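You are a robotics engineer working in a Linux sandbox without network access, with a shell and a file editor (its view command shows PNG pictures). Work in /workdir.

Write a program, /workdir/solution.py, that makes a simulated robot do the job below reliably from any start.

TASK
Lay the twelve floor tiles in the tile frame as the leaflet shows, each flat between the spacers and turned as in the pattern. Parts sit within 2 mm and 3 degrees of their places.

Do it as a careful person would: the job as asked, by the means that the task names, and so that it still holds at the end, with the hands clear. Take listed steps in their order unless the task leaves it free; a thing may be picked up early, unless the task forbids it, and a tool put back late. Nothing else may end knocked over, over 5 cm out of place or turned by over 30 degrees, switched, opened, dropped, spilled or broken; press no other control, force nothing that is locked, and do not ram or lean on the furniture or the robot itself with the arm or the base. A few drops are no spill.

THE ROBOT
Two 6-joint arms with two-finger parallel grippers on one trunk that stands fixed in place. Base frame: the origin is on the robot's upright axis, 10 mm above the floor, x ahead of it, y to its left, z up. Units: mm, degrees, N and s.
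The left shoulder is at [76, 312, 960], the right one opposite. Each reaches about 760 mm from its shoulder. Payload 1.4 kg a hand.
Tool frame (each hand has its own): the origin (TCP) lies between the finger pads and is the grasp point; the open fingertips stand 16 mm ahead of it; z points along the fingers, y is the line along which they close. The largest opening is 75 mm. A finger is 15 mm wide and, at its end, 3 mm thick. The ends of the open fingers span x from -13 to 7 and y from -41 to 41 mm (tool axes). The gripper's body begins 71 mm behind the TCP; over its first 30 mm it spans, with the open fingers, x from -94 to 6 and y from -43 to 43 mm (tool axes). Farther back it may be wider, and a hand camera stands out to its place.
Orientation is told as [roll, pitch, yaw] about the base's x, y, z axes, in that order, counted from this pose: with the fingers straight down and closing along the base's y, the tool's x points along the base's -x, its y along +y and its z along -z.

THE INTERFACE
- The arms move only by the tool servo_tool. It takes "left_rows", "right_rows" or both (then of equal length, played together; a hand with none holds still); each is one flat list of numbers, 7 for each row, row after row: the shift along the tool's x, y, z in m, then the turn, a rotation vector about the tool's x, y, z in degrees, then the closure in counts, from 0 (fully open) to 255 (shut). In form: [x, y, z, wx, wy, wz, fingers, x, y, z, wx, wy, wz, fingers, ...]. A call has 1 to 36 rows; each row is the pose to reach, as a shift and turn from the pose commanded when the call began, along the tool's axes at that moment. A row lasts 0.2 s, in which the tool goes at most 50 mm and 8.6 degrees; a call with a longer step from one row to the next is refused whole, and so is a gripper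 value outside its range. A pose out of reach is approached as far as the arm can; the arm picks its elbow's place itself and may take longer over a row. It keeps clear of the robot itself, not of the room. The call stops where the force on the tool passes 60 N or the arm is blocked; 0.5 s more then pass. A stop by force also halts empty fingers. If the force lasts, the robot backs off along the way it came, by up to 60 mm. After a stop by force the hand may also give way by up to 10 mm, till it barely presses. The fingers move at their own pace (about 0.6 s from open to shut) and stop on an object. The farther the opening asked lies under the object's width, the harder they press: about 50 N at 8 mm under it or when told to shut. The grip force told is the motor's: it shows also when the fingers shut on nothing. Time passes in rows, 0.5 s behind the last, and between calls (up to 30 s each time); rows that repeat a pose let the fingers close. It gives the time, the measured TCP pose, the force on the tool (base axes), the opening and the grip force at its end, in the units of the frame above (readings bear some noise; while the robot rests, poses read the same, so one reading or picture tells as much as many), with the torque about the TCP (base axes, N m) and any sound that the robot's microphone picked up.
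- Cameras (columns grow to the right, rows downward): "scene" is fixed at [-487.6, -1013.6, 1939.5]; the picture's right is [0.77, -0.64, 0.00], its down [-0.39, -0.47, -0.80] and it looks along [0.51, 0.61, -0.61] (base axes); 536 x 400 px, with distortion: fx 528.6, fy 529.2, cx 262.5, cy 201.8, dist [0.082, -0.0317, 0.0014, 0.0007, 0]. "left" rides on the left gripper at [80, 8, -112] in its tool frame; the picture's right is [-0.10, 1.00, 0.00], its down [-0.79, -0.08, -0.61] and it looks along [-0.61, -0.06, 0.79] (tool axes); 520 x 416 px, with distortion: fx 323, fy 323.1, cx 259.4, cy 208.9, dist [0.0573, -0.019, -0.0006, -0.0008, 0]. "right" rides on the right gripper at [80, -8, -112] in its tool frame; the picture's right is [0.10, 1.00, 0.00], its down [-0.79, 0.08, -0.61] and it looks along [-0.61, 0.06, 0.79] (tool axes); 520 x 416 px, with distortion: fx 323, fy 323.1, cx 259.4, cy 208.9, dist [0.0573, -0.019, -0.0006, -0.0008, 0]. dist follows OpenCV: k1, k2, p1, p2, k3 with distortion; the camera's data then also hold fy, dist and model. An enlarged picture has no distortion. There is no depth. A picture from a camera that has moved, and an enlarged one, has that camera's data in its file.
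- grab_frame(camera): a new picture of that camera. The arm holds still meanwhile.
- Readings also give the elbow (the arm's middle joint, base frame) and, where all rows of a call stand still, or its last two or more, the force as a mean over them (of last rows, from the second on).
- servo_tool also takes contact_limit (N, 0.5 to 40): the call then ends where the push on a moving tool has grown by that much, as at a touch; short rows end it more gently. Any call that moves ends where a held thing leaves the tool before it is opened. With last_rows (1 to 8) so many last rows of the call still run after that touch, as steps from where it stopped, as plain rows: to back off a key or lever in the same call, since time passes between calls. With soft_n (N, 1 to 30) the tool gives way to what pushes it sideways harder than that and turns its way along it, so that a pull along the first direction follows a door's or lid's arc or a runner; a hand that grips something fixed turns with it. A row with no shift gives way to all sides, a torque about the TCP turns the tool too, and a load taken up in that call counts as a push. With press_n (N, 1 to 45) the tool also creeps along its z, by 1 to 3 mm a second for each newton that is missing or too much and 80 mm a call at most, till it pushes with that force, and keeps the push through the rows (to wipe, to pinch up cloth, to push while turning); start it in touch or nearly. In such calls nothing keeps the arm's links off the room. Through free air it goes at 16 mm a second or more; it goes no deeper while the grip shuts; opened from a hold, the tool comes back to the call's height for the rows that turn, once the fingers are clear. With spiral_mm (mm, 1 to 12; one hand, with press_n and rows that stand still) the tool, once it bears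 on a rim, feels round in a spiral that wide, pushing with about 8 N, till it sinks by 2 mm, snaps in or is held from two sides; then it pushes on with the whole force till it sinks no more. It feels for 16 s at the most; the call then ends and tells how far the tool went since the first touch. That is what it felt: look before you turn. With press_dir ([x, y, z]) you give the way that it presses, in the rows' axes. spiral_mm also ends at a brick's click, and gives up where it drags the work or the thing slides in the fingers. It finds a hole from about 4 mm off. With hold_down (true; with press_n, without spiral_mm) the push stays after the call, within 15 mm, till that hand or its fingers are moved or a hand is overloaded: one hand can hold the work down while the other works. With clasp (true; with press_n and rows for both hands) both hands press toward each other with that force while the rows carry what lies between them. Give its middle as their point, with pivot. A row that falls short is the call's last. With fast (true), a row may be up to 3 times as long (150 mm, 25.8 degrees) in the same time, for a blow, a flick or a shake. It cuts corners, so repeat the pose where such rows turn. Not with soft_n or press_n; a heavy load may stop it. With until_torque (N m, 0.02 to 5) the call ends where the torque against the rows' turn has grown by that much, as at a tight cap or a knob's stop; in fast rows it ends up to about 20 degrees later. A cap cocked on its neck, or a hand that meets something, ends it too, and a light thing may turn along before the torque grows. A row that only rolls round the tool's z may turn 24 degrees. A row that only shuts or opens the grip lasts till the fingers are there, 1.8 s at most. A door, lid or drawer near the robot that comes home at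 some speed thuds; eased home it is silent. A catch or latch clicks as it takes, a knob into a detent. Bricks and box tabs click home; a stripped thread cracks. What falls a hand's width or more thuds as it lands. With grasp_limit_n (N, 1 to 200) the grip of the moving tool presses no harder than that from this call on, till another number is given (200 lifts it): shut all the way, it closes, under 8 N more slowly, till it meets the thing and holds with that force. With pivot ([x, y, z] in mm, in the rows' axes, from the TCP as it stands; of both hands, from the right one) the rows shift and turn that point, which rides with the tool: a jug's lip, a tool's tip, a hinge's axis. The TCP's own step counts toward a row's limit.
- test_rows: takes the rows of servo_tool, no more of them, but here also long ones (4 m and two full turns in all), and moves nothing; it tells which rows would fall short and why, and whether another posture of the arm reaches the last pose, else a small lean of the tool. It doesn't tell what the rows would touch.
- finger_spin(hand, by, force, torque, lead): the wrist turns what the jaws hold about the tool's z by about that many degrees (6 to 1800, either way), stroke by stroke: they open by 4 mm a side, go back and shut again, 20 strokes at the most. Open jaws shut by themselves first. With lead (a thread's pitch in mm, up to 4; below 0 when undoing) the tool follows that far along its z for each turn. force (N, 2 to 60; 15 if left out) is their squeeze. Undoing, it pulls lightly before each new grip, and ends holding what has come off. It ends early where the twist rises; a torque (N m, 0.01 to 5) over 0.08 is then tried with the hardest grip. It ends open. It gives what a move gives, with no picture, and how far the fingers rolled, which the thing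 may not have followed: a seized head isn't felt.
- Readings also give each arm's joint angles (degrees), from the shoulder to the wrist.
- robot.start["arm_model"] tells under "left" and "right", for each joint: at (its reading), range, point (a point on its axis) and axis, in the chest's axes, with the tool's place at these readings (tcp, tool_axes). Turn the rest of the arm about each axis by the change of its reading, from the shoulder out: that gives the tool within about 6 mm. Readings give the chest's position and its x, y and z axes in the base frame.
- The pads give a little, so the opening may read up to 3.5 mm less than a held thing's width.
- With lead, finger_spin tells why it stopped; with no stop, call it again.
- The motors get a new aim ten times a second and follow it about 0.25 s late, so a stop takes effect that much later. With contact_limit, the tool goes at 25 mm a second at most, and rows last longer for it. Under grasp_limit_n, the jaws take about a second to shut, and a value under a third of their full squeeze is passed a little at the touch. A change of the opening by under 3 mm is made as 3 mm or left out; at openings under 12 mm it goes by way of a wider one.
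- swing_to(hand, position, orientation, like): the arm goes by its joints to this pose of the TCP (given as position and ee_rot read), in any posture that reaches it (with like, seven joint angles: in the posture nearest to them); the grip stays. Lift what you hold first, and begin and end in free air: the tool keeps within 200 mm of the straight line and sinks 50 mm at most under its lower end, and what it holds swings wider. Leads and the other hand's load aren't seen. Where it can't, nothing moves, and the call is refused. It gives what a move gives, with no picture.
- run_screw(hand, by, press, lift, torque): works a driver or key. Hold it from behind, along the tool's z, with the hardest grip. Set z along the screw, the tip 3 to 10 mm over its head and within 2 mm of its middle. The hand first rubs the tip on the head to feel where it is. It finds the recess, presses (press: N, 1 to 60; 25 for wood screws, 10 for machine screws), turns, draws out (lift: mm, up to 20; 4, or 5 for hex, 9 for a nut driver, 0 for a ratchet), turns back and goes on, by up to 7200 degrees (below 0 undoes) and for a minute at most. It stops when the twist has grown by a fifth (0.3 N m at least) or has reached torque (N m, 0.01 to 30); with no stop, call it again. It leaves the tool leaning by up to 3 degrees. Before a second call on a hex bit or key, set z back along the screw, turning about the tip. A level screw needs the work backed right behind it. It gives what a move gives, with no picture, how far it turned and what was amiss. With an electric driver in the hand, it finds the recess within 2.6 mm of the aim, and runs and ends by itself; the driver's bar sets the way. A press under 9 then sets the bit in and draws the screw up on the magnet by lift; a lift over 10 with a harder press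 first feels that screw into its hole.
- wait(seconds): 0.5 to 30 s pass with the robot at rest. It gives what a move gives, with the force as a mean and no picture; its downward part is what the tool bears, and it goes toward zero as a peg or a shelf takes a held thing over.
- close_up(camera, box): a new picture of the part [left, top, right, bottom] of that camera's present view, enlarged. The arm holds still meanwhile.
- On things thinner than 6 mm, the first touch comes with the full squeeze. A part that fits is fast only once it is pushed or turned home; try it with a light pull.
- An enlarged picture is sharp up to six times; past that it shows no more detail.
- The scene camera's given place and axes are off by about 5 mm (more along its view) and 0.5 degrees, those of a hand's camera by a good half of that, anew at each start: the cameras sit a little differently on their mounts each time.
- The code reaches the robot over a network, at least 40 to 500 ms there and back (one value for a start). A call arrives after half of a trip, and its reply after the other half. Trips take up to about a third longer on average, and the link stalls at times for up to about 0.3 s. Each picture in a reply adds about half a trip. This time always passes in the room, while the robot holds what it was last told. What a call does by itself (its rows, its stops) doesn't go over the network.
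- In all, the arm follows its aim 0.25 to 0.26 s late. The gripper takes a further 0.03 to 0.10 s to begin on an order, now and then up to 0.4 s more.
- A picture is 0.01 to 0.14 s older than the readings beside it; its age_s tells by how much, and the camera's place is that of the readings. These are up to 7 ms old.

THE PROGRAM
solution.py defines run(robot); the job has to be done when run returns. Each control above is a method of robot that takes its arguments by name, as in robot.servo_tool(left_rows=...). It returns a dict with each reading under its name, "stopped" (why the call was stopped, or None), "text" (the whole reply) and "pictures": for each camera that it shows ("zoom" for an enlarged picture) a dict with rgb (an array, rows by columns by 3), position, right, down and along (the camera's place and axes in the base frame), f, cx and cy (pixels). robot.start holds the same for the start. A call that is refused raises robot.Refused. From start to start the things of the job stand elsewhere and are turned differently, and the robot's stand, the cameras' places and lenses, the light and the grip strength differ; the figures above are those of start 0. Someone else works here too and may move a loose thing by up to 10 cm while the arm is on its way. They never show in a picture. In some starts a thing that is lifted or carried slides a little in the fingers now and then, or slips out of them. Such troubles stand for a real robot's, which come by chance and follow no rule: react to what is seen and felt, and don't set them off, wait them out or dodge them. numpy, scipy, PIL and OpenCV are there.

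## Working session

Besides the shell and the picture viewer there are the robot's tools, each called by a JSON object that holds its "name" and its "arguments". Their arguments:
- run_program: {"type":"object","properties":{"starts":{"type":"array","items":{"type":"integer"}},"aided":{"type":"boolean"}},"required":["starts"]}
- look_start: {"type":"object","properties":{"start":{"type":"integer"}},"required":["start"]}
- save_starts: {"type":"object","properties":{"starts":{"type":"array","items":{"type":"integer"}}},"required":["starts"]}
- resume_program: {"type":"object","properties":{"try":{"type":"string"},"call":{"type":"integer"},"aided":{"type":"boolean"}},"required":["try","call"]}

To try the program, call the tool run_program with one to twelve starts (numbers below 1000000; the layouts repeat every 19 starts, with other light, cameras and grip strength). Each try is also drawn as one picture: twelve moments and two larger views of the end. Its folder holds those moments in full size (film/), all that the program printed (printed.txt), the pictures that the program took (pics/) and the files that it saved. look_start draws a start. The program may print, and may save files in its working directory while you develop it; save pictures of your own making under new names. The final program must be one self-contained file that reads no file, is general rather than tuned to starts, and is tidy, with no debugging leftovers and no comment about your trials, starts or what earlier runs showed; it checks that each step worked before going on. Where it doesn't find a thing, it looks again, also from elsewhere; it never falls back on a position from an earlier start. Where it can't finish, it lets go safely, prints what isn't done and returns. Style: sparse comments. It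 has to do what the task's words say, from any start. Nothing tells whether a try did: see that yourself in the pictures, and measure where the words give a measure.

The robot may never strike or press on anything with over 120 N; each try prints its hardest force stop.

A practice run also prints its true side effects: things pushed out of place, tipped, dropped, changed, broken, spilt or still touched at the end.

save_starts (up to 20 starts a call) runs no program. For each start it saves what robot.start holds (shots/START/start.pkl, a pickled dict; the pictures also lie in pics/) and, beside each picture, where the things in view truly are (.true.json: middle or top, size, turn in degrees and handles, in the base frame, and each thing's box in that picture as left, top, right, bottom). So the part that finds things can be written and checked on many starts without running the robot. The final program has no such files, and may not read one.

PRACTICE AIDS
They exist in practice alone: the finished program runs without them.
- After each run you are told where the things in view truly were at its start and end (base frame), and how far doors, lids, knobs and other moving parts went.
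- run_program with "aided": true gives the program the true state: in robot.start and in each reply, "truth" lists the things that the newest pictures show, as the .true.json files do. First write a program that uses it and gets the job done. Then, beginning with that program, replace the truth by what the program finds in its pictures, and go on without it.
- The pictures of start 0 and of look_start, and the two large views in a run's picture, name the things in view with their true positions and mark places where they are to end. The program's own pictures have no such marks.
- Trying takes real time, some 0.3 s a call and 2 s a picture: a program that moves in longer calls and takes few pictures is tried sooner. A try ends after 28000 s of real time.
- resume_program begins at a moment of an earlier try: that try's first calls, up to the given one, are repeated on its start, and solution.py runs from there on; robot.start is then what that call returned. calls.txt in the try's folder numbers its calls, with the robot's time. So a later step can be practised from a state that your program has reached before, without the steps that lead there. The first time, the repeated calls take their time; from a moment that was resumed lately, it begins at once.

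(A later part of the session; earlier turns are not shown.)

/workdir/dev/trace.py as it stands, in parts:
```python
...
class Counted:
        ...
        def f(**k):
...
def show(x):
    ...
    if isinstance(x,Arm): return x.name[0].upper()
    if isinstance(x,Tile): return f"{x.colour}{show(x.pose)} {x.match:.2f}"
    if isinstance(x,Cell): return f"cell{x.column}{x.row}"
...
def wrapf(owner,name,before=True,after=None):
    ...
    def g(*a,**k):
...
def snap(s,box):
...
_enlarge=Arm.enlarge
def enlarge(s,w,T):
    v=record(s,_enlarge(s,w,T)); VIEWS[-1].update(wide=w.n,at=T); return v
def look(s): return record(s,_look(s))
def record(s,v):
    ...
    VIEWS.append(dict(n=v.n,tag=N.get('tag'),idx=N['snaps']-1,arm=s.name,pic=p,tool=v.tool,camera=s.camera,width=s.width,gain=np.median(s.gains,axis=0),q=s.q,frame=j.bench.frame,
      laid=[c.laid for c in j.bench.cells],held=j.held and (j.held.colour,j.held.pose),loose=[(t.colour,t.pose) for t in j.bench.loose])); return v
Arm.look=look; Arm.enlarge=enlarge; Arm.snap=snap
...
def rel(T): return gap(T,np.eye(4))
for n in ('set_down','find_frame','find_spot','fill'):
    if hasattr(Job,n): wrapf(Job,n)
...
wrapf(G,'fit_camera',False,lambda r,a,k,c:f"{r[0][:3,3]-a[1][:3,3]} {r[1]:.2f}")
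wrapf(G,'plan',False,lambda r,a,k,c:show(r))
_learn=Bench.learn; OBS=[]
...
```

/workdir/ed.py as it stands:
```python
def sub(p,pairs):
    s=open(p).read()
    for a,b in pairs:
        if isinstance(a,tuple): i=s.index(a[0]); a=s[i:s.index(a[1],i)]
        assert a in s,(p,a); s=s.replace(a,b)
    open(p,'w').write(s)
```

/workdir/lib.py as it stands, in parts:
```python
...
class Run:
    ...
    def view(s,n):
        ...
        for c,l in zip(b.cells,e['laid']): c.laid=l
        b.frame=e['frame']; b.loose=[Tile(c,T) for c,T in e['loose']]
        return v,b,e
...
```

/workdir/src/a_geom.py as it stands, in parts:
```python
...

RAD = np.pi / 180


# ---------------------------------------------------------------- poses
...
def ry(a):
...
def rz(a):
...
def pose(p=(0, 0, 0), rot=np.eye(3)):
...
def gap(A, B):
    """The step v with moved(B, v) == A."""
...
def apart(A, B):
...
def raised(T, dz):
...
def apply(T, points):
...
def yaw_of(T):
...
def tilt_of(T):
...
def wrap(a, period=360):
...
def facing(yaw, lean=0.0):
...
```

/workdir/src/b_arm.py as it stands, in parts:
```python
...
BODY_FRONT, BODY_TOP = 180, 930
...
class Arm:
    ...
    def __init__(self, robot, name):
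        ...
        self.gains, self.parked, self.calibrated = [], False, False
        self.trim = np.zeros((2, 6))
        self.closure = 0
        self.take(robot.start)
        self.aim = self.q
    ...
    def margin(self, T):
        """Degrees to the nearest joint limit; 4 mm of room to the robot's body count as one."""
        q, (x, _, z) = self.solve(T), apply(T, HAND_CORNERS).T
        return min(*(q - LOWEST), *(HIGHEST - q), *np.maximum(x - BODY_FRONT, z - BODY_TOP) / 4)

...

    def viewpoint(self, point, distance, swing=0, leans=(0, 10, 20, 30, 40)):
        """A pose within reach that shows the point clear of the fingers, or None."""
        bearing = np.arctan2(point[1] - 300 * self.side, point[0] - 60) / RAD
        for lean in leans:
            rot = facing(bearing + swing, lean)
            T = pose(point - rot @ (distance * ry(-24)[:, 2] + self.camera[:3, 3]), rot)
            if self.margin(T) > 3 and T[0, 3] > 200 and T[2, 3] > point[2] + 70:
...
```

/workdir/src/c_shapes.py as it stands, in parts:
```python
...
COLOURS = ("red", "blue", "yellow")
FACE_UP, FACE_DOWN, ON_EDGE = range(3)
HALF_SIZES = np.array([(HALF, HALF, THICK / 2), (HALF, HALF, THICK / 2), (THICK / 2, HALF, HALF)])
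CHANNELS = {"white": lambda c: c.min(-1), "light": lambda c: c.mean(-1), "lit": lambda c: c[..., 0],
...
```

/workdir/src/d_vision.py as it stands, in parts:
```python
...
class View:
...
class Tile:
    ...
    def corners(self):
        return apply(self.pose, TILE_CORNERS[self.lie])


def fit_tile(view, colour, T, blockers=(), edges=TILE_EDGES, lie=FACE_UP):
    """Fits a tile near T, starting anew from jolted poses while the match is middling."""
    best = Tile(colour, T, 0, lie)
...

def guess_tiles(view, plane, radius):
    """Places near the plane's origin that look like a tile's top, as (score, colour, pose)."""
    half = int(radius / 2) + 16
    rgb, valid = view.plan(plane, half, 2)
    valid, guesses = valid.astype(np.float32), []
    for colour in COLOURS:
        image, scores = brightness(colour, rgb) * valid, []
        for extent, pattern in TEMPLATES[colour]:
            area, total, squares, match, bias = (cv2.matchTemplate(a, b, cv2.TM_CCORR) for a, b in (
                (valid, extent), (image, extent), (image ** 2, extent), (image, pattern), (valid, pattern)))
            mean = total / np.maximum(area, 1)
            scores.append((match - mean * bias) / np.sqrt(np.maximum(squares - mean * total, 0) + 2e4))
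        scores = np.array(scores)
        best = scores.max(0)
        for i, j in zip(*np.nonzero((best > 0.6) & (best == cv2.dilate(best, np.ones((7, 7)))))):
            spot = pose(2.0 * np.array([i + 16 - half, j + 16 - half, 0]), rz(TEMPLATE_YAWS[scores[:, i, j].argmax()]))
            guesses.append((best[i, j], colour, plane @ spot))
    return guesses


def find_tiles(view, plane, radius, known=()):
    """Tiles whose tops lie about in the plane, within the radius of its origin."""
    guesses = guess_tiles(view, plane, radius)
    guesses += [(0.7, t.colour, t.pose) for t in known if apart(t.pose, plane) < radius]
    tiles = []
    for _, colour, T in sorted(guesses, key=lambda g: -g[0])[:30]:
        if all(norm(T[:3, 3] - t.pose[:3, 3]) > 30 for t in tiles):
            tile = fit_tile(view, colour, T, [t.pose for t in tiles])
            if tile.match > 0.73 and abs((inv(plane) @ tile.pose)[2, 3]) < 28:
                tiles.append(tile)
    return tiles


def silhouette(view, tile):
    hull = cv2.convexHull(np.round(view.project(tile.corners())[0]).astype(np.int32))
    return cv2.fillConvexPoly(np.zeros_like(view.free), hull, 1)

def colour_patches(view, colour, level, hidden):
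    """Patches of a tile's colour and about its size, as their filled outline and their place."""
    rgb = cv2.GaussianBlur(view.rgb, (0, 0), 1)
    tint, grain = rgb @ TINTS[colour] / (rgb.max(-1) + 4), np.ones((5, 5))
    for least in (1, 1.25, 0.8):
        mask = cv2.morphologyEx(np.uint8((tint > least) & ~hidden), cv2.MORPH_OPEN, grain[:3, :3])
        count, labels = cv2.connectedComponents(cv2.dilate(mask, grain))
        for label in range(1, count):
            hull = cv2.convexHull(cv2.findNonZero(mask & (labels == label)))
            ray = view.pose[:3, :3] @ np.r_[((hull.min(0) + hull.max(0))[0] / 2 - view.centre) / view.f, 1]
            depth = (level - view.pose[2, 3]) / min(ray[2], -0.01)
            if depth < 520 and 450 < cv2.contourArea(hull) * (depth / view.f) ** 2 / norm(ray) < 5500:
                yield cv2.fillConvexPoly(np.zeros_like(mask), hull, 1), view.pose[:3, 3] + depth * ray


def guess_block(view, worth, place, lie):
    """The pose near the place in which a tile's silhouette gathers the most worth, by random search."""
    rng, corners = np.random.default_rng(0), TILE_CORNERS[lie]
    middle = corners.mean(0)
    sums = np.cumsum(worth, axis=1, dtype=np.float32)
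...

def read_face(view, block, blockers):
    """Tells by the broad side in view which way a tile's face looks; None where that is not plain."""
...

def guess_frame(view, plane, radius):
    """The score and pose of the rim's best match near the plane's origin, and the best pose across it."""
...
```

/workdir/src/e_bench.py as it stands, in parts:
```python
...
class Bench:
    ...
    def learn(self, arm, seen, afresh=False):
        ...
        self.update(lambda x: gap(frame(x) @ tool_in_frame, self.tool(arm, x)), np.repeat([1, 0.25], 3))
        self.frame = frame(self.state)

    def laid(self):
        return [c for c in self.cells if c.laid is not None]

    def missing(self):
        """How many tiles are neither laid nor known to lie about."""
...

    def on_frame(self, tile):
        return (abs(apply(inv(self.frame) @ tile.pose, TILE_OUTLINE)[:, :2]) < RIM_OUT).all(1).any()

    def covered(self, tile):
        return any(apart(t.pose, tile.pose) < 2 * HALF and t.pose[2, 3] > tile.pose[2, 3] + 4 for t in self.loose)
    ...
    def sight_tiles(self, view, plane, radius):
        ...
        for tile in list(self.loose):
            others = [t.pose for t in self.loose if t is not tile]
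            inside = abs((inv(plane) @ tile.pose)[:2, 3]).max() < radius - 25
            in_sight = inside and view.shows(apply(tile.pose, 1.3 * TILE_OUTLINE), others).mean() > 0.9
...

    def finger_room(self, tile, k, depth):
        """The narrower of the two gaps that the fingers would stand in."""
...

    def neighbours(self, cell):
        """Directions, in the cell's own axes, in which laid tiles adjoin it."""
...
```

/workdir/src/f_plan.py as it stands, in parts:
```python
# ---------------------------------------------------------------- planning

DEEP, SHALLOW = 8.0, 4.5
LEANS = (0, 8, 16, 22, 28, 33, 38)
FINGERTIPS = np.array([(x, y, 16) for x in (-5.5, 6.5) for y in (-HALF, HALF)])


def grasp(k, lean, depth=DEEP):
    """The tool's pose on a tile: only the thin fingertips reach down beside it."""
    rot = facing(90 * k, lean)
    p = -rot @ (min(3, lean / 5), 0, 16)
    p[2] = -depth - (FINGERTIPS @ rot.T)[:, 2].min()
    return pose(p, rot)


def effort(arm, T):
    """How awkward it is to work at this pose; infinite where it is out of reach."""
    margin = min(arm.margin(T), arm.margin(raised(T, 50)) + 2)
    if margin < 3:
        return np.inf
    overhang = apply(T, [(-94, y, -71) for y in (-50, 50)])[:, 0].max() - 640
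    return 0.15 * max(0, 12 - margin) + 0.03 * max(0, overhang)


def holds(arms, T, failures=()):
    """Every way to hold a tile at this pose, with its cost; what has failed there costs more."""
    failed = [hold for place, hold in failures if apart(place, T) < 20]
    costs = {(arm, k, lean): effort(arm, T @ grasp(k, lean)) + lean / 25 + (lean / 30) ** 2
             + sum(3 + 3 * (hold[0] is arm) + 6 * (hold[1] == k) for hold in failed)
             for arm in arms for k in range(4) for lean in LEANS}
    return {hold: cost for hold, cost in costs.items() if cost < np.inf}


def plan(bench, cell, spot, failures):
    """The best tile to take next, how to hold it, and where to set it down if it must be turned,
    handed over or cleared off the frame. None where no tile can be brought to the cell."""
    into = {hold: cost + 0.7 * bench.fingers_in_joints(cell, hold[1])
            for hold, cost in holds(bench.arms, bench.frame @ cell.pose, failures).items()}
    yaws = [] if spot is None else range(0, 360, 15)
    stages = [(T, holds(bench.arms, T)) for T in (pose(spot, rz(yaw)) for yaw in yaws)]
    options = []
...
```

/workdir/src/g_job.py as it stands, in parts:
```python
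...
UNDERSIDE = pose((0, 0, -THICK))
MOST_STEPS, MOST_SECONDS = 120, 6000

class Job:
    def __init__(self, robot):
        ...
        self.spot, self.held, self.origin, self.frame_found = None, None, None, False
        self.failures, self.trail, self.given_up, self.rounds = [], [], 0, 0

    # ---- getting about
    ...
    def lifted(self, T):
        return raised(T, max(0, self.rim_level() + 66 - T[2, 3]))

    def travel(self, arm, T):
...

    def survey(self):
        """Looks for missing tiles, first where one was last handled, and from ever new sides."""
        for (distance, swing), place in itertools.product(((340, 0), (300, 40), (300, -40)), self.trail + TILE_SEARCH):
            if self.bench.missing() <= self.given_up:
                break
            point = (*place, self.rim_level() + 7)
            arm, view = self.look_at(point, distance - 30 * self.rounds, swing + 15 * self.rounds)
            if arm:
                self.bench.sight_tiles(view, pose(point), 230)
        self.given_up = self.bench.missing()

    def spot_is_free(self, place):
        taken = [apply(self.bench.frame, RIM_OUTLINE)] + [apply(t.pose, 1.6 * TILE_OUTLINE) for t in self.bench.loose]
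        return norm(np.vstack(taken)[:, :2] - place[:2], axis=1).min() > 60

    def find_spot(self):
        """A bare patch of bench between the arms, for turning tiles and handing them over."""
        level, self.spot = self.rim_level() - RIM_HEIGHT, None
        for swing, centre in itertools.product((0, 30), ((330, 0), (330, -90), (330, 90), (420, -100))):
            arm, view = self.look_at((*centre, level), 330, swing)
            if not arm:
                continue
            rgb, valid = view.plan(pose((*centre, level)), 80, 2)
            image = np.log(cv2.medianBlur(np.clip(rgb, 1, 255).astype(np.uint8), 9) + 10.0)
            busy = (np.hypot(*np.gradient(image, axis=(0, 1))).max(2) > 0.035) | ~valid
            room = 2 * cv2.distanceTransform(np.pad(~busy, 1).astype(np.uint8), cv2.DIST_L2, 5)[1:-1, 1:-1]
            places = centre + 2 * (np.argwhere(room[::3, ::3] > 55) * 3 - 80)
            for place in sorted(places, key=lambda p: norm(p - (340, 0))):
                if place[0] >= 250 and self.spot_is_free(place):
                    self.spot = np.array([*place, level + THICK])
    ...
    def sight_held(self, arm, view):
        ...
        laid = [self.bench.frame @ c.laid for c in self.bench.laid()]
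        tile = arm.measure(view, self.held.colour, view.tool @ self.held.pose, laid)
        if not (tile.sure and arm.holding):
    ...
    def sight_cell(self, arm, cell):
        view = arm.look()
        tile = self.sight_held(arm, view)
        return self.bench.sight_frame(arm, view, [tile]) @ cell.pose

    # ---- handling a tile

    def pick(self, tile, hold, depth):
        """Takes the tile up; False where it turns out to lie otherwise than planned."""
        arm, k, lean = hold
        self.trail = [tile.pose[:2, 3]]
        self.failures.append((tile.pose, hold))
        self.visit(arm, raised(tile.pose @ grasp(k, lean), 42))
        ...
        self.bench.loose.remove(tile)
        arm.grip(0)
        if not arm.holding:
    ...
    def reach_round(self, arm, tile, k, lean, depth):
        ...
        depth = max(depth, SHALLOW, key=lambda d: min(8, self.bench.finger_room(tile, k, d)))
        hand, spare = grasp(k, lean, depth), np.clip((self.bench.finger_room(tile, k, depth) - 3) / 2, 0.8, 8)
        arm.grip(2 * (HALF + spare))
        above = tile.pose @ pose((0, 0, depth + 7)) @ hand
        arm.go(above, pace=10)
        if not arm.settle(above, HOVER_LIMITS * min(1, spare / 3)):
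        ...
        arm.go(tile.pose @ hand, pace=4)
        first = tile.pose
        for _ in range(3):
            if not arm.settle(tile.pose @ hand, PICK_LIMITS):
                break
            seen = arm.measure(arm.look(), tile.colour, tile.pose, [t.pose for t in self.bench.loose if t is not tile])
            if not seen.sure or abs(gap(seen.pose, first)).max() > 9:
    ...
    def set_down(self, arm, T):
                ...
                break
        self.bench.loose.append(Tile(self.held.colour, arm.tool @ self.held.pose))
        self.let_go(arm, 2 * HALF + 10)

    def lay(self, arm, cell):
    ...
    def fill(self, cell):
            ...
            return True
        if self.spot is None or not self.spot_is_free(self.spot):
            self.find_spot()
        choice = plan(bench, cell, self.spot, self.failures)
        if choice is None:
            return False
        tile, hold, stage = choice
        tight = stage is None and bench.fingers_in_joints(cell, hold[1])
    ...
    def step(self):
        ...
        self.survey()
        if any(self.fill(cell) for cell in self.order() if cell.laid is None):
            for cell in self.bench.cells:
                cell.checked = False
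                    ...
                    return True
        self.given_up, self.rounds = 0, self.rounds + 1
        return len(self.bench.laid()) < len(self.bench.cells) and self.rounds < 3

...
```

View /workdir/v/tmp.png

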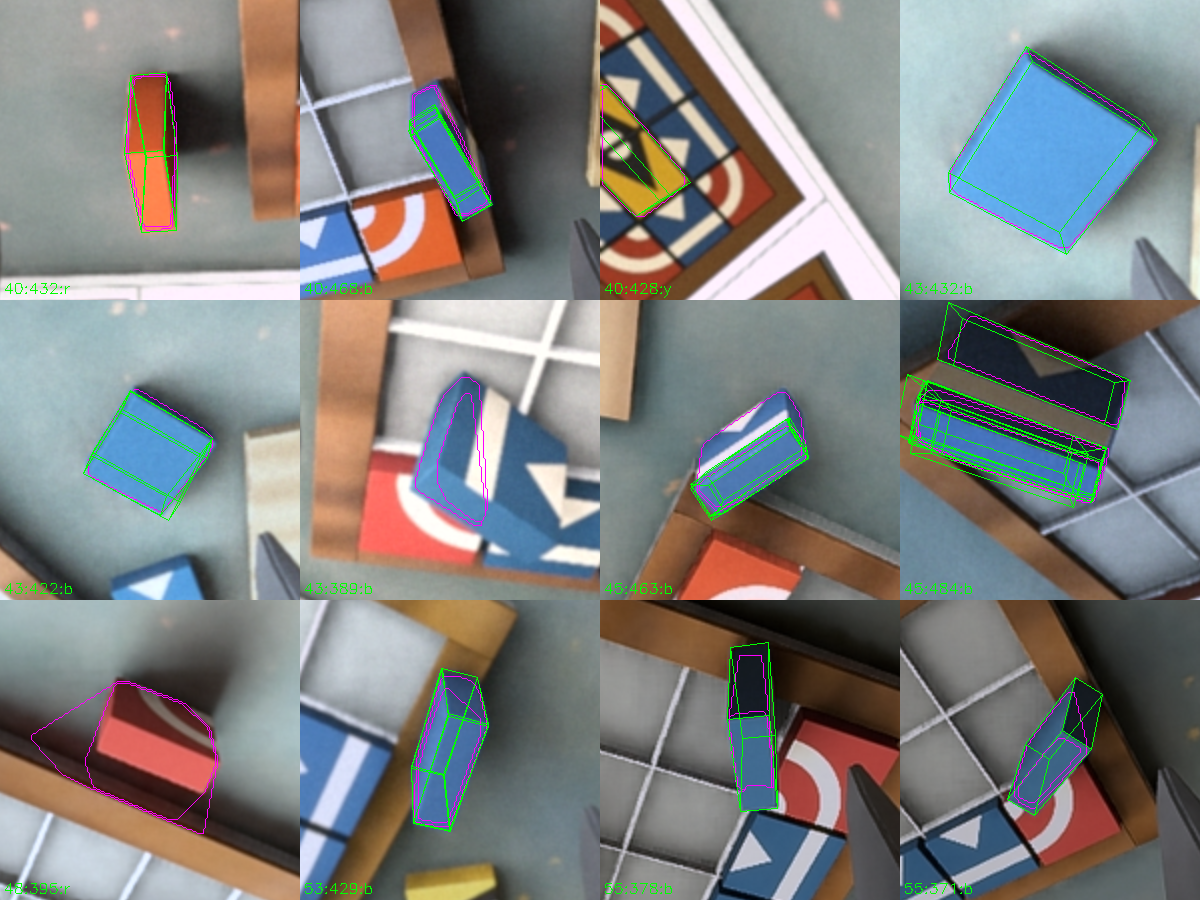

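```bash
cd /workdir && python3 - <<'E'
from ed import sub
sub('src/d_vision.py',[
(('def guess_tiles(','def silhouette('),'''def guess_tiles(view, plane, radius):
    """Places near the plane's origin that look like a tile's top."""
    half = int(radius / 2) + 16
    rgb, valid = view.plan(plane, half, 2)
    valid, guesses = valid.astype(np.float32), []
    for colour in COLOURS:
        image, scores = brightness(colour, rgb) * valid, []
        for extent, pattern in TEMPLATES[colour]:
            area, total, squares, match, bias = (cv2.matchTemplate(a, b, cv2.TM_CCORR) for a, b in (
                (valid, extent), (image, extent), (image ** 2, extent), (image, pattern), (valid, pattern)))
            mean = total / np.maximum(area, 1)
            scores.append((match - mean * bias) / np.sqrt(np.maximum(squares - mean * total, 0) + 2e4))
        scores = np.array(scores)
        best = scores.max(0)
        for i, j in zip(*np.nonzero((best > 0.6) & (best == cv2.dilate(best, np.ones((7, 7)))))):
            spot = pose(2.0 * np.array([i + 16 - half, j + 16 - half, 0]), rz(TEMPLATE_YAWS[scores[:, i, j].argmax()]))
            guesses.append(Tile(colour, plane @ spot, best[i, j]))
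    return guesses


def find_tiles(view, plane, radius, known=()):
    """Tiles whose tops lie about in the plane, within the radius of its origin."""
    guesses = guess_tiles(view, plane, radius)
    guesses += [Tile(t.colour, t.pose, 0.7, t.lie) for t in known if apart(t.pose, plane) < radius]
    tiles = []
    for guess in sorted(guesses, key=lambda g: -g.match)[:30]:
        if all(norm(guess.pose[:3, 3] - t.pose[:3, 3]) > 30 for t in tiles):
            tile = fit_tile(view, guess.colour, guess.pose, slabs(tiles), lie=guess.lie)
            in_plane = abs((inv(plane) @ tile.pose)[2, 3]) < 28
            if (tile.match > 0.73 and in_plane) if tile.lie == FACE_UP else tile.sure:
                tiles.append(tile)
    return tiles


'''),
('''def fit_tile(''','''def slabs(tiles):
    return [t.pose for t in tiles if t.lie != ON_EDGE]


def fit_tile('''),
(('def colour_patches(','def guess_block('),'''def colour_patches(view, colour, level, hidden):
    """Patches of a tile's colour and about its size, as their filled outline and their place."""
    rgb, patches = cv2.GaussianBlur(view.rgb, (0, 0), 1), []
    tint = rgb @ TINTS[colour] / (rgb.max(-1) + 4)
    for least, bridge in itertools.product((1, 1.25, 0.8), (21, 3)):
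        mask = cv2.morphologyEx(np.uint8((tint > least) & ~hidden), cv2.MORPH_OPEN, np.ones((3, 3)))
        count, labels = cv2.connectedComponents(cv2.dilate(mask, np.ones((bridge, bridge))))
        for label in range(1, count):
            hull = cv2.convexHull(cv2.findNonZero(mask & (labels == label)))
            ray = view.pose[:3, :3] @ np.r_[((hull.min(0) + hull.max(0))[0] / 2 - view.centre) / view.f, 1]
            depth = (level - view.pose[2, 3]) / min(ray[2], -0.01)
            if depth < 520 and 450 < cv2.contourArea(hull) * (depth / view.f) ** 2 / norm(ray) < 5500:
                patch = cv2.fillConvexPoly(np.zeros_like(mask), hull, 1)
                if all((patch ^ other).sum() > patch.sum() / 10 for other, _ in patches):
                    patches.append((patch, view.pose[:3, 3] + depth * ray))
    return patches


'''),
(('def read_face(','def guess_frame('),'''def find_blocks(view, colour, plane, radius, known):
    """Things of a tile's shape and colour near the plane's origin that are none of the known tiles."""
    hidden = sum((silhouette(view, t) for t in known if t.colour == colour), np.zeros_like(view.free))
    hidden, blocks = (cv2.dilate(hidden, np.ones((9, 9))) > 0) | (view.free == 0), []
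    for patch, place in colour_patches(view, colour, plane[2, 3], hidden):
        for lie in (FACE_DOWN, ON_EDGE) if apart(pose(place), plane) < radius else ():
            T, score = guess_block(view, np.select([hidden, patch > 0], [0, 1], -1), place, lie)
            if score > 0.7:
                blocks.append(fit_tile(view, colour, T, slabs(known), lie=lie))
    return sorted((b for b in blocks if b.sure and tilt_of(b.pose) < 50), key=lambda b: -b.match)


def read_face(view, block, blockers):
    """The tile that a block is, as told by its broad side in view; None where that is not plain."""
    T = side = block.pose
    if block.lie == ON_EDGE:
        T = T @ pose(rot=rz(180 * (apply(inv(T), view.pose[:3, 3])[0] < 0)))
        side = T @ pose((THICK / 2, 0, -HALF), ry(90))
    eye = apply(inv(side), view.pose[:3, 3])
    if eye[2] < 0.2 * norm(eye) or view.shows(apply(side, TILE_TOP), blockers).mean() < 0.7:
        return None
    faces = [side @ pose(rot=rz(90 * k)) for k in range(4)]
    likeness = [view.likeness(block.colour, face, blockers) for face in faces]
    if max(likeness) < 0.45:
        return Tile(block.colour, T @ pose(rot=rz(180)), block.match, block.lie)
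    if max(likeness) > 0.6 and block.lie == ON_EDGE:
        return Tile(block.colour, T, block.match, ON_EDGE)


def identify(views, suspect, plane, known):
    """The tile on which several views of a suspected one agree, or None."""
    colour, blockers = suspect.colour, slabs(known)
    slopes = [plane] + [plane @ pose(rot=rz(yaw) @ ry(40)) for yaw in range(0, 360, 60)]
    guesses = [t for view in views for slope in slopes for t in find_tiles(view, slope, 30) if tilt_of(t.pose) < 55]
    guesses += [suspect] + [b for view in views for b in find_blocks(view, colour, plane, 45, known)[:3]]
    best, fits = 0.55, []
    for guess in guesses:
        if guess.colour == colour and all(norm(guess.middle() - t.middle()) > 12 for t in known):
            tiles = [fit_tile(view, colour, guess.pose, blockers, lie=guess.lie) for view in views]
            agreement = np.mean([t.match - 0.015 * norm(gap(t.pose, guess.pose)) for t in tiles])
            agreement += 0.15 * (guess.lie == FACE_UP)
            if agreement > best:
                best, fits = agreement, sorted(zip(views, tiles), key=lambda f: norm(gap(f[1].pose, guess.pose)))
    tiles = (t if t.lie == FACE_UP else read_face(view, t, blockers) for view, t in fits if t.sure)
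    return next(filter(None, tiles), None)


'''),
('''        return apply(self.pose, TILE_CORNERS[self.lie])
''','''        return apply(self.pose, TILE_CORNERS[self.lie])

    def middle(self):
        return self.corners().mean(0)
''')])
sub('src/b_arm.py',[
(('    def enlarge(','    def viewpoint('),'''    def enlarge(self, view, T, lie=FACE_UP):
        """A closer view of the tile at T in the present wide view."""
        pixels = view.project(apply(T, TILE_CORNERS[lie]))[0]
        size = np.array(WIDE[2:])
        half = size * min(((np.ptp(pixels, axis=0) + 24) / size).max() * 0.58, 0.5)
        middle = np.clip((pixels.min(0) + pixels.max(0)) / 2, half, size - half)
        picture = self.snap(np.clip(np.r_[middle - half, middle + half], 0, np.r_[size, size]))
        return View(picture, view.tool, self.camera, self.width, np.median(self.gains, axis=0))

    def measure(self, view, colour, T, blockers, lie):
        """Fits a tile in the wide view, and then more finely in a closer one."""
        tile = fit_tile(view, colour, T, blockers, CLOSE_EDGES, lie)
        if not tile.sure and lie == FACE_UP:
            tile = next((t for t in find_tiles(view, T, 24) if t.colour == colour), tile)
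        finer = fit_tile(self.enlarge(view, tile.pose, lie), colour, tile.pose, blockers, CLOSE_EDGES, lie)
        return finer if finer.match > tile.match - 0.15 * (lie == FACE_UP) else tile

'''),
('''        self.trim = np.zeros((2, 6))
        self.closure = 0
''','''        self.trim = np.zeros((2, 6))
        self.closure, self.floor = 0, 0
'''),
('''        """Degrees to the nearest joint limit; 4 mm of room to the robot's body count as one."""
''','''        """Degrees to the nearest joint limit; 4 mm to the robot's body or 1 mm over the work count as one."""
'''),
('''*np.maximum(x - BODY_FRONT, z - BODY_TOP) / 4)''','''*np.maximum(x - BODY_FRONT, z - BODY_TOP) / 4, *(z - self.floor))''')])
sub('src/c_shapes.py',[('FACE_UP, FACE_DOWN, ON_EDGE = range(3)\n','')])
sub('src/a_geom.py',[('RAD = np.pi / 180\n','RAD = np.pi / 180\nFACE_UP, FACE_DOWN, ON_EDGE = range(3)\n')])
sub('src/e_bench.py',[
('''        self.frame = frame(self.state)
''','''        self.frame = frame(self.state)
        arm.floor = self.frame[2, 3] + SEATED_TOP
'''),
(('    def missing(','    def on_frame('),'''    def tiles(self):
        return self.loose + [Tile(c.colour, self.frame @ c.laid) for c in self.laid()]

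    def missing(self):
        """The colours of the tiles that are neither laid nor known to lie about."""
        due, known = ([thing.colour for thing in things] for things in (self.cells, self.tiles()))
        return [c for c in COLOURS for _ in range(due.count(c) - known.count(c))]

'''),
('''            others = [t.pose for t in self.loose if t is not tile]
''','''            others = slabs(t for t in self.loose if t is not tile)
'''),
(('    def finger_room(','    def neighbours('),'''    def obstacles(self, tile, T):
        """Points along the upper edges of the frame and of all other tiles, in the axes of T."""
        edges = [apply(t.pose, TILE_OUTLINE * HALF_SIZES[t.lie] / HALF) for t in self.tiles() if t is not tile]
        return apply(inv(T), np.vstack(edges + [apply(self.frame, RIM_OUTLINE)]))

    def finger_room(self, tile, k, depth):
        """The narrower of the two gaps that the fingers would stand in."""
        x, y, z = self.obstacles(tile, tile.pose @ pose(rot=rz(90 * k))).T
        return (abs(y[(abs(x) < 13 + depth) & (z > -depth - 0.5)]) - HALF).min(initial=40)

''')])
open('src/f_plan.py','w').write('''# ---------------------------------------------------------------- planning

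DEEP, SHALLOW = 8.0, 4.5
LEANS = {FACE_UP: (0, 8, 16, 22, 28, 33, 38),
         FACE_DOWN: (0, 14, 28, 38, 42),
         ON_EDGE: (-40, -30, -20, 0, 10, 20, 30, 40, 48)}
# By how much an upset tile may be rolled about the fingers' line, and at what cost.
ROLLS = {FACE_DOWN: {90: 0, 85: 1, 80: 3, 0: 12}, ON_EDGE: {-70: 0, -55: 2, -40: 4, 0: 12}}
FINGERTIPS = np.array([(x, y, 16) for x in (-5.5, 6.5) for y in (-HALF, HALF)])
DRAG_LENGTH = 35


def grasp(k, lean, depth=DEEP, lie=FACE_UP):
    """The tool's pose on a tile: only the thin fingertips reach down beside it.
    A tile that lies face down is taken near the end that is to come up."""
    rot = facing(90 * k, lean)
    p = -rot @ (min(3, lean / 5), 0, 16) - (lie == FACE_DOWN) * rz(90 * k)[:, 0] * lean / 3.2
    p[2] = -depth - 6 * (lie == ON_EDGE) - (FINGERTIPS @ rot.T)[:, 2].min()
    return pose(p, rot)


def effort(arm, T):
    """How awkward it is to work at this pose; infinite where it is out of reach."""
    margin = min(arm.margin(T), arm.margin(raised(T, 50)) + 2)
    if margin < 3:
        return np.inf
    overhang = apply(T, [(-94, y, -71) for y in (-50, 50)])[:, 0].max() - 640
    return 0.15 * max(0, 12 - margin) + 0.03 * max(0, overhang) + 20 * T[2, 1] ** 2


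def holds(arms, T, failures=(), lie=FACE_UP):
    """Every way to hold a tile at this pose, with its cost; what has failed there costs more."""
    failed = [hold for place, hold in failures if apart(place, T) < 20]
    costs = {(arm, k, lean): effort(arm, T @ grasp(k, lean, lie=lie)) + abs(lean) / 25 + (lean / 30) ** 2
             + sum(3 + 3 * (hold[0] is arm) + 6 * (hold[1] == k) for hold in failed)
             for arm in arms for k in range(0, 4, 1 + (lie == ON_EDGE)) for lean in LEANS[lie]}
    return {hold: cost for hold, cost in costs.items() if cost < np.inf}


def ways_to_take(bench, tile, failures):
    """The holds for a tile where it lies; none for one that has to be dragged clear first."""
    rooms = [max(bench.finger_room(tile, k, DEEP), min(8, bench.finger_room(tile, k, SHALLOW))) for k in (0, 1)]
    cramped = [0.5 * max(0, 16 - room) + 3 * max(0, 8 - room) for room in rooms]
    tries = sum(apart(place, tile.pose) < 20 for place, _ in failures)
    return {hold: cost + cramped[hold[1] % 2] for hold, cost in holds(bench.arms, tile.pose, failures, tile.lie).items()
            if rooms[hold[1] % 2] > 4 and tries < 4 or not bench.can_slide(tile)}


def plan(bench, cell, spot, failures):
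    """The best tile to take next, how to hold it, and where to set it down if it must be turned,
    handed over or cleared off the frame. None where no tile can be brought to the cell."""
    into = {hold: cost + 0.7 * bench.fingers_in_joints(cell, hold[1])
            for hold, cost in holds(bench.arms, bench.frame @ cell.pose, failures).items()}
    yaws = [] if spot is None else range(0, 360, 15)
    stages = [(T, holds(bench.arms, T)) for T in (pose(spot, rz(yaw)) for yaw in yaws)]
    options = []
    for tile in bench.loose:
        fitting = tile.colour == cell.colour
        in_the_way = bench.on_frame(tile) or any(
            bench.covered(t) and apart(t.pose, tile.pose) < 2 * HALF for t in bench.loose)
        if tile.lie != FACE_UP or bench.covered(tile) or not (fitting or in_the_way):
            continue
        out = {hold: cost - 100 * in_the_way for hold, cost in ways_to_take(bench, tile, failures).items()}
        options += [(out[hold] + into[hold], tile, hold, None) for hold in out if fitting and hold in into]
        for T, there in stages:
            onward = min((there[hold] + into[hold] for hold in into if hold in there), default=np.inf)
            onward = min(onward, 30) if in_the_way else onward
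            options += [(out[hold] + there[hold] + onward + 6, tile, hold, T) for hold in out if hold in there]
    return cheapest(options)


def plan_roll(bench, tile, spot, failures):
    """How to hold an upset tile and how to set it down so that it comes nearer to face up, or None."""
    options = []
    for (arm, k, lean), cost in ways_to_take(bench, tile, failures).items():
        hand = grasp(k, lean, lie=tile.lie)
        for (roll, extra), yaw in itertools.product(ROLLS[tile.lie].items(), range(0, 360, 15)):
            T = resting(spot, rz(yaw) @ ry(roll) @ rz(-90 * k * (tile.lie == FACE_DOWN)), tile.lie)
            # With the fingers' line toward the shoulder, the hand can lean far to either side.
            askew = abs(abs(arm.solve(T @ hand)[5]) - 85) / 30
            options.append((cost + extra + effort(arm, T @ hand) + askew, (arm, k, lean), T))
    return cheapest(options)


def plan_drag(bench, tile, tries):
    """The arm, its pose with the fingertips on the tile, and a shift toward room and reach, or None."""
    def merit(shift):
        T = pose(shift) @ tile.pose
        room = abs(bench.obstacles(tile, T)[:, :2]).max(1).min() - HALF
        return min(room, 18) - 0.4 * norm(T[:2, 3] - (400, np.clip(T[1, 3], -300, 300)))

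    shift = sorted((DRAG_LENGTH * rz(a)[:, 0] for a in range(0, 360, 20)), key=merit)[-1 - 2 * tries]
    options = []
    for arm, lean, short in itertools.product(bench.arms, LEANS[FACE_DOWN], (0, 14)):
        bearing = rz(arm.bearing(tile.pose[:3, 3]))
        T = pose(tile.pose[:3, 3] - short * bearing[:, 0], bearing) @ grasp(0, lean, 0)
        options.append((effort(arm, T) + effort(arm, pose(shift) @ T) + lean / 25 + short / 4, arm, T, shift))
    return cheapest(options)


def resting(spot, rot, lie):
    """The pose of a tile that is turned so and touches the bench where a flat one has its top at the spot."""
    corners = TILE_CORNERS[lie] @ rot.T
    return pose(spot - (*corners[:, :2].mean(0), corners[:, 2].min() + THICK), rot)


def cheapest(options):
    cost, *choice = min(options, key=lambda option: option[0], default=(np.inf,))
    return choice if cost < np.inf else None
''')
sub('src/e_bench.py',[('''    def covered(''','''    def can_slide(self, tile):
        return tile.lie != ON_EDGE and (abs((inv(self.frame) @ tile.pose)[:2, 3]) > RIM_OUT).any()

    def covered(''')])
sub('src/g_job.py',[
('MOST_STEPS, MOST_SECONDS = 120, 6000','DRAG_PRESS = 12\nMOST_STEPS, MOST_SECONDS = 80, 6000'),
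('''        self.failures, self.trail, self.given_up, self.rounds = [], [], 0, 0
''','''        self.failures, self.drags, self.trail, self.given_up, self.rounds = [], [], [], 0, 0
'''),
('''        return raised(T, max(0, self.rim_level() + 66 - T[2, 3]))
''','''        """T at a height for travel, which is greater while a tile is or may be upset."""
        tiles = self.bench.loose + [self.held] * bool(self.held)
        upset = len(self.bench.laid()) + sum(t.lie == FACE_UP for t in tiles) < len(self.bench.cells)
        return raised(T, max(0, self.rim_level() + 66 + 30 * upset - T[2, 3]))
'''),
(('    def survey(','    def spot_is_free('),'''    def survey(self):
        """Looks for missing tiles, first where one was last handled, and from ever new sides."""
        bench, sides, examined = self.bench, ((340, 0), (300, 40), (300, -40)), []
        for (distance, swing), place in [*itertools.product(sides, self.trail), *itertools.product(sides, TILE_SEARCH)]:
            if len(bench.missing()) <= self.given_up:
                break
            plane = pose((*place, self.rim_level() + 7))
            arm, view = self.look_at(plane[:3, 3], distance - 30 * self.rounds, swing + 15 * self.rounds)
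            if not arm:
                continue
            bench.sight_tiles(view, plane, 230)
            for colour in sorted(set(bench.missing())) if self.trail or swing else ():
                for suspect in find_blocks(view, colour, plane, 200, bench.tiles()):
                    if colour in bench.missing() and sum(apart(suspect.pose, T) < 45 for T in examined) < 2:
                        examined.append(suspect.pose)
                        self.examine(suspect)
                        break
        self.given_up = len(bench.missing())

    def examine(self, suspect):
        """Looks from several sides at what may be a tile that is not lying flat and face up."""
        plane = pose((*suspect.middle()[:2], self.rim_level() + 7))
        views = [self.look_at(plane[:3, 3], 260, swing + 15 * self.rounds)[1] for swing in (50, 0, -50)]
        views = list(filter(None, views))
        tile = len(views) > 1 and identify(views, suspect, plane, self.bench.tiles())
        if tile:
            self.bench.loose.append(tile)

'''),
('''        level, self.spot = self.rim_level() - RIM_HEIGHT, None
''','''        if self.spot is not None and self.spot_is_free(self.spot):
            return
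        level, self.spot = self.rim_level() - RIM_HEIGHT, None
'''),
('''        if self.spot is None or not self.spot_is_free(self.spot):
            self.find_spot()
        choice = plan(bench, cell, self.spot, self.failures)
        if choice is None:
            return False
''','''        self.find_spot()
        choice = plan(bench, cell, self.spot, self.failures)
        if choice is None:
            return any(self.drag(t) for t in bench.loose if t.colour == cell.colour)
'''),
('''                if self.spot is None or not self.spot_is_free(self.spot):
                    self.find_spot()
                spot = self.origin[:3, 3] if self.spot is None else self.spot
                places = [pose(spot, rz(yaw)) for yaw in range(0, 360, 15)]
''','''                self.find_spot()
                spot = self.origin if self.spot is None else self.spot
                places = [resting(spot, rz(yaw), self.held.lie) for yaw in range(0, 360, 15)]
'''),
('view.tool @ self.held.pose, laid)','view.tool @ self.held.pose, laid, self.held.lie)'),
(('    def pick(','        arm.grip(0)'),'''    def hover(self, arm, tile, T):
        """Looks at the tile from over the tool pose T; gives it as seen, or None where it lies otherwise."""
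        self.trail = [tile.pose[:2, 3]]
        self.visit(arm, raised(T, 42))
        plane = pose(tile.middle() + (0, 0, THICK / 2 - 20 * (tile.lie == ON_EDGE)))
        same = [t for t in self.bench.sight_tiles(arm.look(), plane, 150)
                if (t.colour, t.lie) == (tile.colour, tile.lie) and apart(t.pose, tile.pose) < 25
                and abs(wrap(yaw_of(t.pose) - yaw_of(tile.pose))) < 10]
        if tile in self.bench.loose:
            self.bench.loose.remove(tile)
        if same and not self.bench.covered(same[0]):
            return same[0]

    def pick(self, tile, hold, depth):
        """Takes the tile up; False where it turns out to lie otherwise than planned."""
        arm, k, lean = hold
        self.failures.append((tile.pose, hold))
        tile = self.hover(arm, tile, tile.pose @ grasp(k, lean, lie=tile.lie))
        if not tile:
            return False
        self.reach_round(arm, tile, k, lean, depth)
        self.held = Tile(tile.colour, inv(arm.tool) @ tile.pose, lie=tile.lie)
        self.origin = np.r_[tile.pose[:2, 3], tile.corners()[:, 2].min() + THICK]
        self.bench.loose.remove(tile)
'''),
('''        hand, spare = grasp(k, lean, depth), np.clip((self.bench.finger_room(tile, k, depth) - 3) / 2, 0.8, 8)
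''','''        hand = grasp(k, lean, depth, tile.lie)
        spare = np.clip((self.bench.finger_room(tile, k, depth) - 3) / 2, 0.8, 8)
'''),
('''        above = tile.pose @ pose((0, 0, depth + 7)) @ hand
''','''        above = tile.pose @ pose((0, 0, 7 - apply(hand, FINGERTIPS)[:, 2].min())) @ hand
'''),
('''        first = tile.pose
''','''        first, others = tile.pose, slabs(t for t in self.bench.loose if t is not tile)
'''),
('tile.pose, [t.pose for t in self.bench.loose if t is not tile])','tile.pose, others, tile.lie)'),
('''        self.bench.loose.append(Tile(self.held.colour, arm.tool @ self.held.pose))
        self.let_go(arm, 2 * HALF + 10)
''','''        if self.held.lie == FACE_UP:
            self.bench.loose.append(Tile(self.held.colour, arm.tool @ self.held.pose))
        self.trail = [T[:2, 3]]
        self.let_go(arm, 2 * HALF + 14)

    def roll(self, tile):
        """Turns a tile from face down onto its edge, or from its edge face up; False where it cannot."""
        self.find_spot()
        choice = self.spot is not None and plan_roll(self.bench, tile, self.spot, self.failures)
        if not choice:
            return self.drag(tile)
        hold, stage = choice
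        if self.pick(tile, hold, DEEP):
            self.set_down(hold[0], stage)
        return True

    def drag(self, tile):
        """Slides a tile under the fingertips toward room and reach; False where it cannot."""
        tries = sum(apart(T, tile.pose) < 15 for T in self.drags)
        choice = self.bench.can_slide(tile) and tries < 4 and plan_drag(self.bench, tile, tries)
        if not choice:
            return False
        arm, touch, shift = choice
        self.drags.append(tile.pose)
        seen = self.hover(arm, tile, touch)
        if seen:
            touch = pose((seen.pose - tile.pose)[:3, 3]) @ touch
            self.bench.loose.remove(seen)
            arm.grip(0)
            arm.go(raised(touch, 8), pace=8)
            arm.settle(raised(touch, 8), HOVER_LIMITS)
            arm.go(*(raised(T, -DRAG_PRESS) for T in (touch, pose(shift) @ touch)), pace=3)
            self.let_go(arm, 0)
        return True
'''),
('''        if any(self.fill(cell) for cell in self.order() if cell.laid is None):
''','''        upset = [t for t in self.bench.loose if t.lie != FACE_UP and not self.bench.covered(t)]
        if any(map(self.roll, upset)) or any(self.fill(cell) for cell in self.order() if cell.laid is None):
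'''),
('''        self.given_up, self.rounds = 0, self.rounds + 1
''','''        self.failures, self.given_up, self.rounds = [], 0, self.rounds + 1
''')])
sub('dev/trace.py',[("('set_down','find_frame','find_spot','fill')","('set_down','find_frame','fill','roll','drag','examine')"),
('''f"{x.colour}{show(x.pose)}''','''f"{x.colour}{'' if not x.lie else x.lie}{show(x.pose)}'''),
("wrapf(G,'plan',False,lambda r,a,k,c:show(r))","for n in ('plan','plan_roll','plan_drag','identify'): wrapf(G,n,False,lambda r,a,k,c:show(r))\nwrapf(Job,'hover',False,lambda r,a,k,c:show(r))"),
("loose=[(t.colour,t.pose) for","loose=[(t.colour,t.pose,0,t.lie) for")])
sub('lib.py',[("Tile(c,T) for c,T in e['loose']","Tile(*t) for t in e['loose']")])
E
cat > u3.py <<'E'
from lib import *
# for every block seen: choose 3 near views that show it, run identify
for s in map(int,sys.argv[1:]):
    R=Run(f'027_start{s}'); ns=sorted(n for n,v in R.V.items() if v['tag']=='mess'); V={n:R.view(n)[0] for n in ns}; b=R.view(ns[0])[1]; level=b.frame[2,3]+7; ex=[]; t0=time.time()
    for n,v in V.items():
        d=v.tool[:3,:3]@ry(-24)[:,2]; plane=pose(v.pose[:3,3]+d*(level-v.pose[2,3])/d[2])
        b.sight_tiles(v,plane,230)
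        for c in sorted(set(b.missing())):
            for su in find_blocks(v,c,plane,200,b.tiles()):
                if c in b.missing() and sum(apart(su.pose,T)<45 for T in ex)<2:
                    ex.append(su.pose); m=su.middle()
                    vs=sorted([w for w in V.values() if w.shows(m+1.3*TILE_OUTLINE).all()],key=lambda w:norm(w.pose[:3,3]-m))[:3]
                    t1=time.time(); t=len(vs)>1 and identify(vs,su,pose((*m[:2],level)),b.tiles())
                    print(s,n,c,su.lie,m.round(),f'{su.match:.2f} ->',t and (t.lie,t.middle().round(),round(yaw_of(t.pose)),round(tilt_of(t.pose)),f'{t.match:.2f}'),round(time.time()-t1),'s')
                    if t: b.loose.append(t)
                    break
    print(s,'missing',b.missing(),round(time.time()-t0),'s')
E
(python3 u3.py 40 43 45 > v/a.txt 2>&1 & python3 u3.py 48 53 55 > v/b.txt 2>&1; wait); cat v/a.txt v/b.txt
```

```text
40 425 red 2 [546.00 -52.00 764.00] 0.86 -> (2, array([548.00, -54.00, 769.00]), -91, 0, '0.99') 10 s
40 458 blue 2 [497.00 230.00 785.00] 0.88 -> (2, array([495.00, 230.00, 788.00]), 105, 0, '0.83') 12 s
40 missing [] 55 s
43 379 blue 2 [521.00  21.00 770.00] 0.77 -> (2, array([514.00,  20.00, 773.00]), -179, 9, '0.76') 21 s
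43 396 blue 1 [352.00 258.00 779.00] 0.65 -> (1, array([370.00, 267.00, 737.00]), 44, 1, '0.91') 15 s
43 missing [] 76 s
45 460 blue 2 [ 437.00 -133.00  762.00] 0.84 -> None 12 s
45 463 blue 2 [ 439.00 -125.00  765.00] 0.89 -> None 12 s
45 477 yellow 2 [573.00  46.00 792.00] 0.75 -> (2, array([572.00,  46.00, 793.00]), 87, 0, '0.75') 15 s
45 484 blue 2 [418.00  66.00 801.00] 0.80 -> (2, array([418.00,  68.00, 783.00]), 78, 0, '0.71') 10 s
45 missing ['blue'] 87 s
48 349 red 2 [427.00 -11.00 769.00] 0.91 -> (2, array([425.00, -10.00, 772.00]), 106, 1, '0.97') 14 s
48 362 red 2 [449.00 280.00 771.00] 0.99 -> (2, array([449.00, 281.00, 772.00]), 108, 0, '0.86') 12 s
48 375 red 2 [427.00  -8.00 770.00] 0.96 -> (2, array([425.00, -10.00, 772.00]), 106, 1, '0.97') 15 s
48 missing [] 78 s
53 400 red 1 [531.00 154.00 779.00] 0.82 -> (1, array([530.00, 154.00, 781.00]), 45, 1, '0.90') 16 s
53 403 blue 2 [392.00 228.00 785.00] 0.70 -> (2, array([392.00, 231.00, 786.00]), 97, 0, '0.84') 14 s
53 416 red 1 [535.00 156.00 775.00] 0.89 -> (1, array([530.00, 154.00, 781.00]), 45, 1, '0.90') 16 s
53 missing [] 82 s
55 354 blue 2 [467.00  86.00 784.00] 0.82 -> (2, array([463.00,  85.00, 783.00]), 25, 13, '0.87') 13 s
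55 354 yellow 1 [602.00 -58.00 753.00] 0.95 -> (1, array([604.00, -59.00, 749.00]), 5, 1, '0.75') 13 s
55 missing [] 52 s
```

```bash
cd /workdir && python3 - <<'E'
from ed import sub
sub('src/b_arm.py',[('''        bearing = np.arctan2(point[1] - 300 * self.side, point[0] - 60) / RAD
        for lean in leans:
            rot = facing(bearing + swing, lean)
''','''        for lean in (0, 10, 20, 30, 40):
            rot = facing(self.bearing(point) + swing, lean)
'''),
('''    def viewpoint(self, point, distance, swing=0, leans=(0, 10, 20, 30, 40)):''','''    def bearing(self, point):
        return np.arctan2(point[1] - 300 * self.side, point[0] - 60) / RAD

    def viewpoint(self, point, distance, swing):''')])
sub('src/d_vision.py',[(('''    guesses = guess_tiles(view, plane, radius)
''','def silhouette('),'''    guesses = guess_tiles(view, plane, radius)
    guesses += [Tile(t.colour, t.pose, 0.7) for t in known if t.lie == FACE_UP and apart(t.pose, plane) < radius]
    tiles = []
    for guess in sorted(guesses, key=lambda g: -g.match)[:30]:
        if all(norm(guess.pose[:3, 3] - t.pose[:3, 3]) > 30 for t in tiles):
            tile = fit_tile(view, guess.colour, guess.pose, slabs(tiles))
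            if tile.match > 0.73 and abs((inv(plane) @ tile.pose)[2, 3]) < 28 and tilt_of(tile.pose) < 55:
                tiles.append(tile)
    return tiles


'''),(" for t in find_tiles(view, slope, 30) if tilt_of(t.pose) < 55]"," for t in find_tiles(view, slope, 30)]")])
sub('src/e_bench.py',[("            inside = abs(","            inside = tile.lie == FACE_UP and abs(")])
sub('src/g_job.py',[(('''        plane = pose(tile.middle() + (0, 0, THICK / 2''','''        if tile in self.bench.loose:'''),'''        view = arm.look()
        if tile.lie == FACE_UP:
            found = self.bench.sight_tiles(view, pose(tile.pose[:3, 3]), 150)
        else:
            others = slabs(t for t in self.bench.tiles() if t is not tile)
            seen = fit_tile(view, tile.colour, tile.pose, others, lie=tile.lie)
            found = [seen] * bool(seen.sure and abs(gap(seen.pose, tile.pose)).max() < 14)
            self.bench.loose += found
        same = [t for t in found if t.colour == tile.colour and apart(t.pose, tile.pose) < 25
                and abs(wrap(yaw_of(t.pose) - yaw_of(tile.pose))) < 10]
''')])
E
cat > u4.py <<'E'
from lib import *
import lib
R=Run('027_start45'); ns=sorted(n for n,v in R.V.items() if v['tag']=='mess'); V={n:R.view(n)[0] for n in ns}; b=R.view(ns[0])[1]; level=b.frame[2,3]+7
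m=np.array([439,-125,765.]); pl=pose((439,-125,level)); su=find_blocks(V[463],'blue',pl,50,b.tiles())[0]
vs=sorted([n for n,w in V.items() if w.shows(m+1.3*TILE_OUTLINE).all()],key=lambda n:norm(V[n].pose[:3,3]-m)); print(vs,yaw_of(su.pose),tilt_of(su.pose))
for n in vs:
    t=fit_tile(V[n],'blue',su.pose,slabs(b.tiles()),lie=2); T=t.pose; T = T @ pose(rot=rz(180 * (apply(inv(T), V[n].pose[:3, 3])[0] < 0))); side=T@pose((8,0,-HALF),ry(90)); eye=apply(inv(side),V[n].pose[:3,3])
    print(n,round(t.match,2),gap(t.pose,su.pose),round(eye[2]/norm(eye),2),np.array([V[n].likeness('blue',side@pose(rot=rz(90*k))) for k in range(4)]))
E
python3 u4.py
```

```text
[470, 467, 463, 460, 490, 494] -77.87168461392484 28.467782053197098
470 0.86 [  5.37   6.34 -14.47 -11.17  -8.48  -1.08] 0.05 [-0.20 -0.18  0.08  0.15]
467 0.89 [  4.72   2.19 -11.25 -34.39  -8.62  -0.93] 0.01 [ 0.00 -0.03  0.00  0.05]
463 0.89 [-0.09 -0.18  0.41 -0.00 -0.09 -0.05] 0.05 [-0.17 -0.09  0.03  0.17]
460 0.92 [ -2.59   2.98  -0.61 -18.61 -13.04  -4.45] 0.0 [ 0.00  0.03  0.04 -0.01]
490 0.76 [ -0.89   4.38   1.68 -27.57   4.90   1.37] 0.57 [ 0.10  0.05 -0.04  0.02]
494 0.27 [ 0.45 -0.78  0.19 -1.04  0.57  1.06] 0.95 [-0.28 -0.17 -0.01 -0.05]
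```

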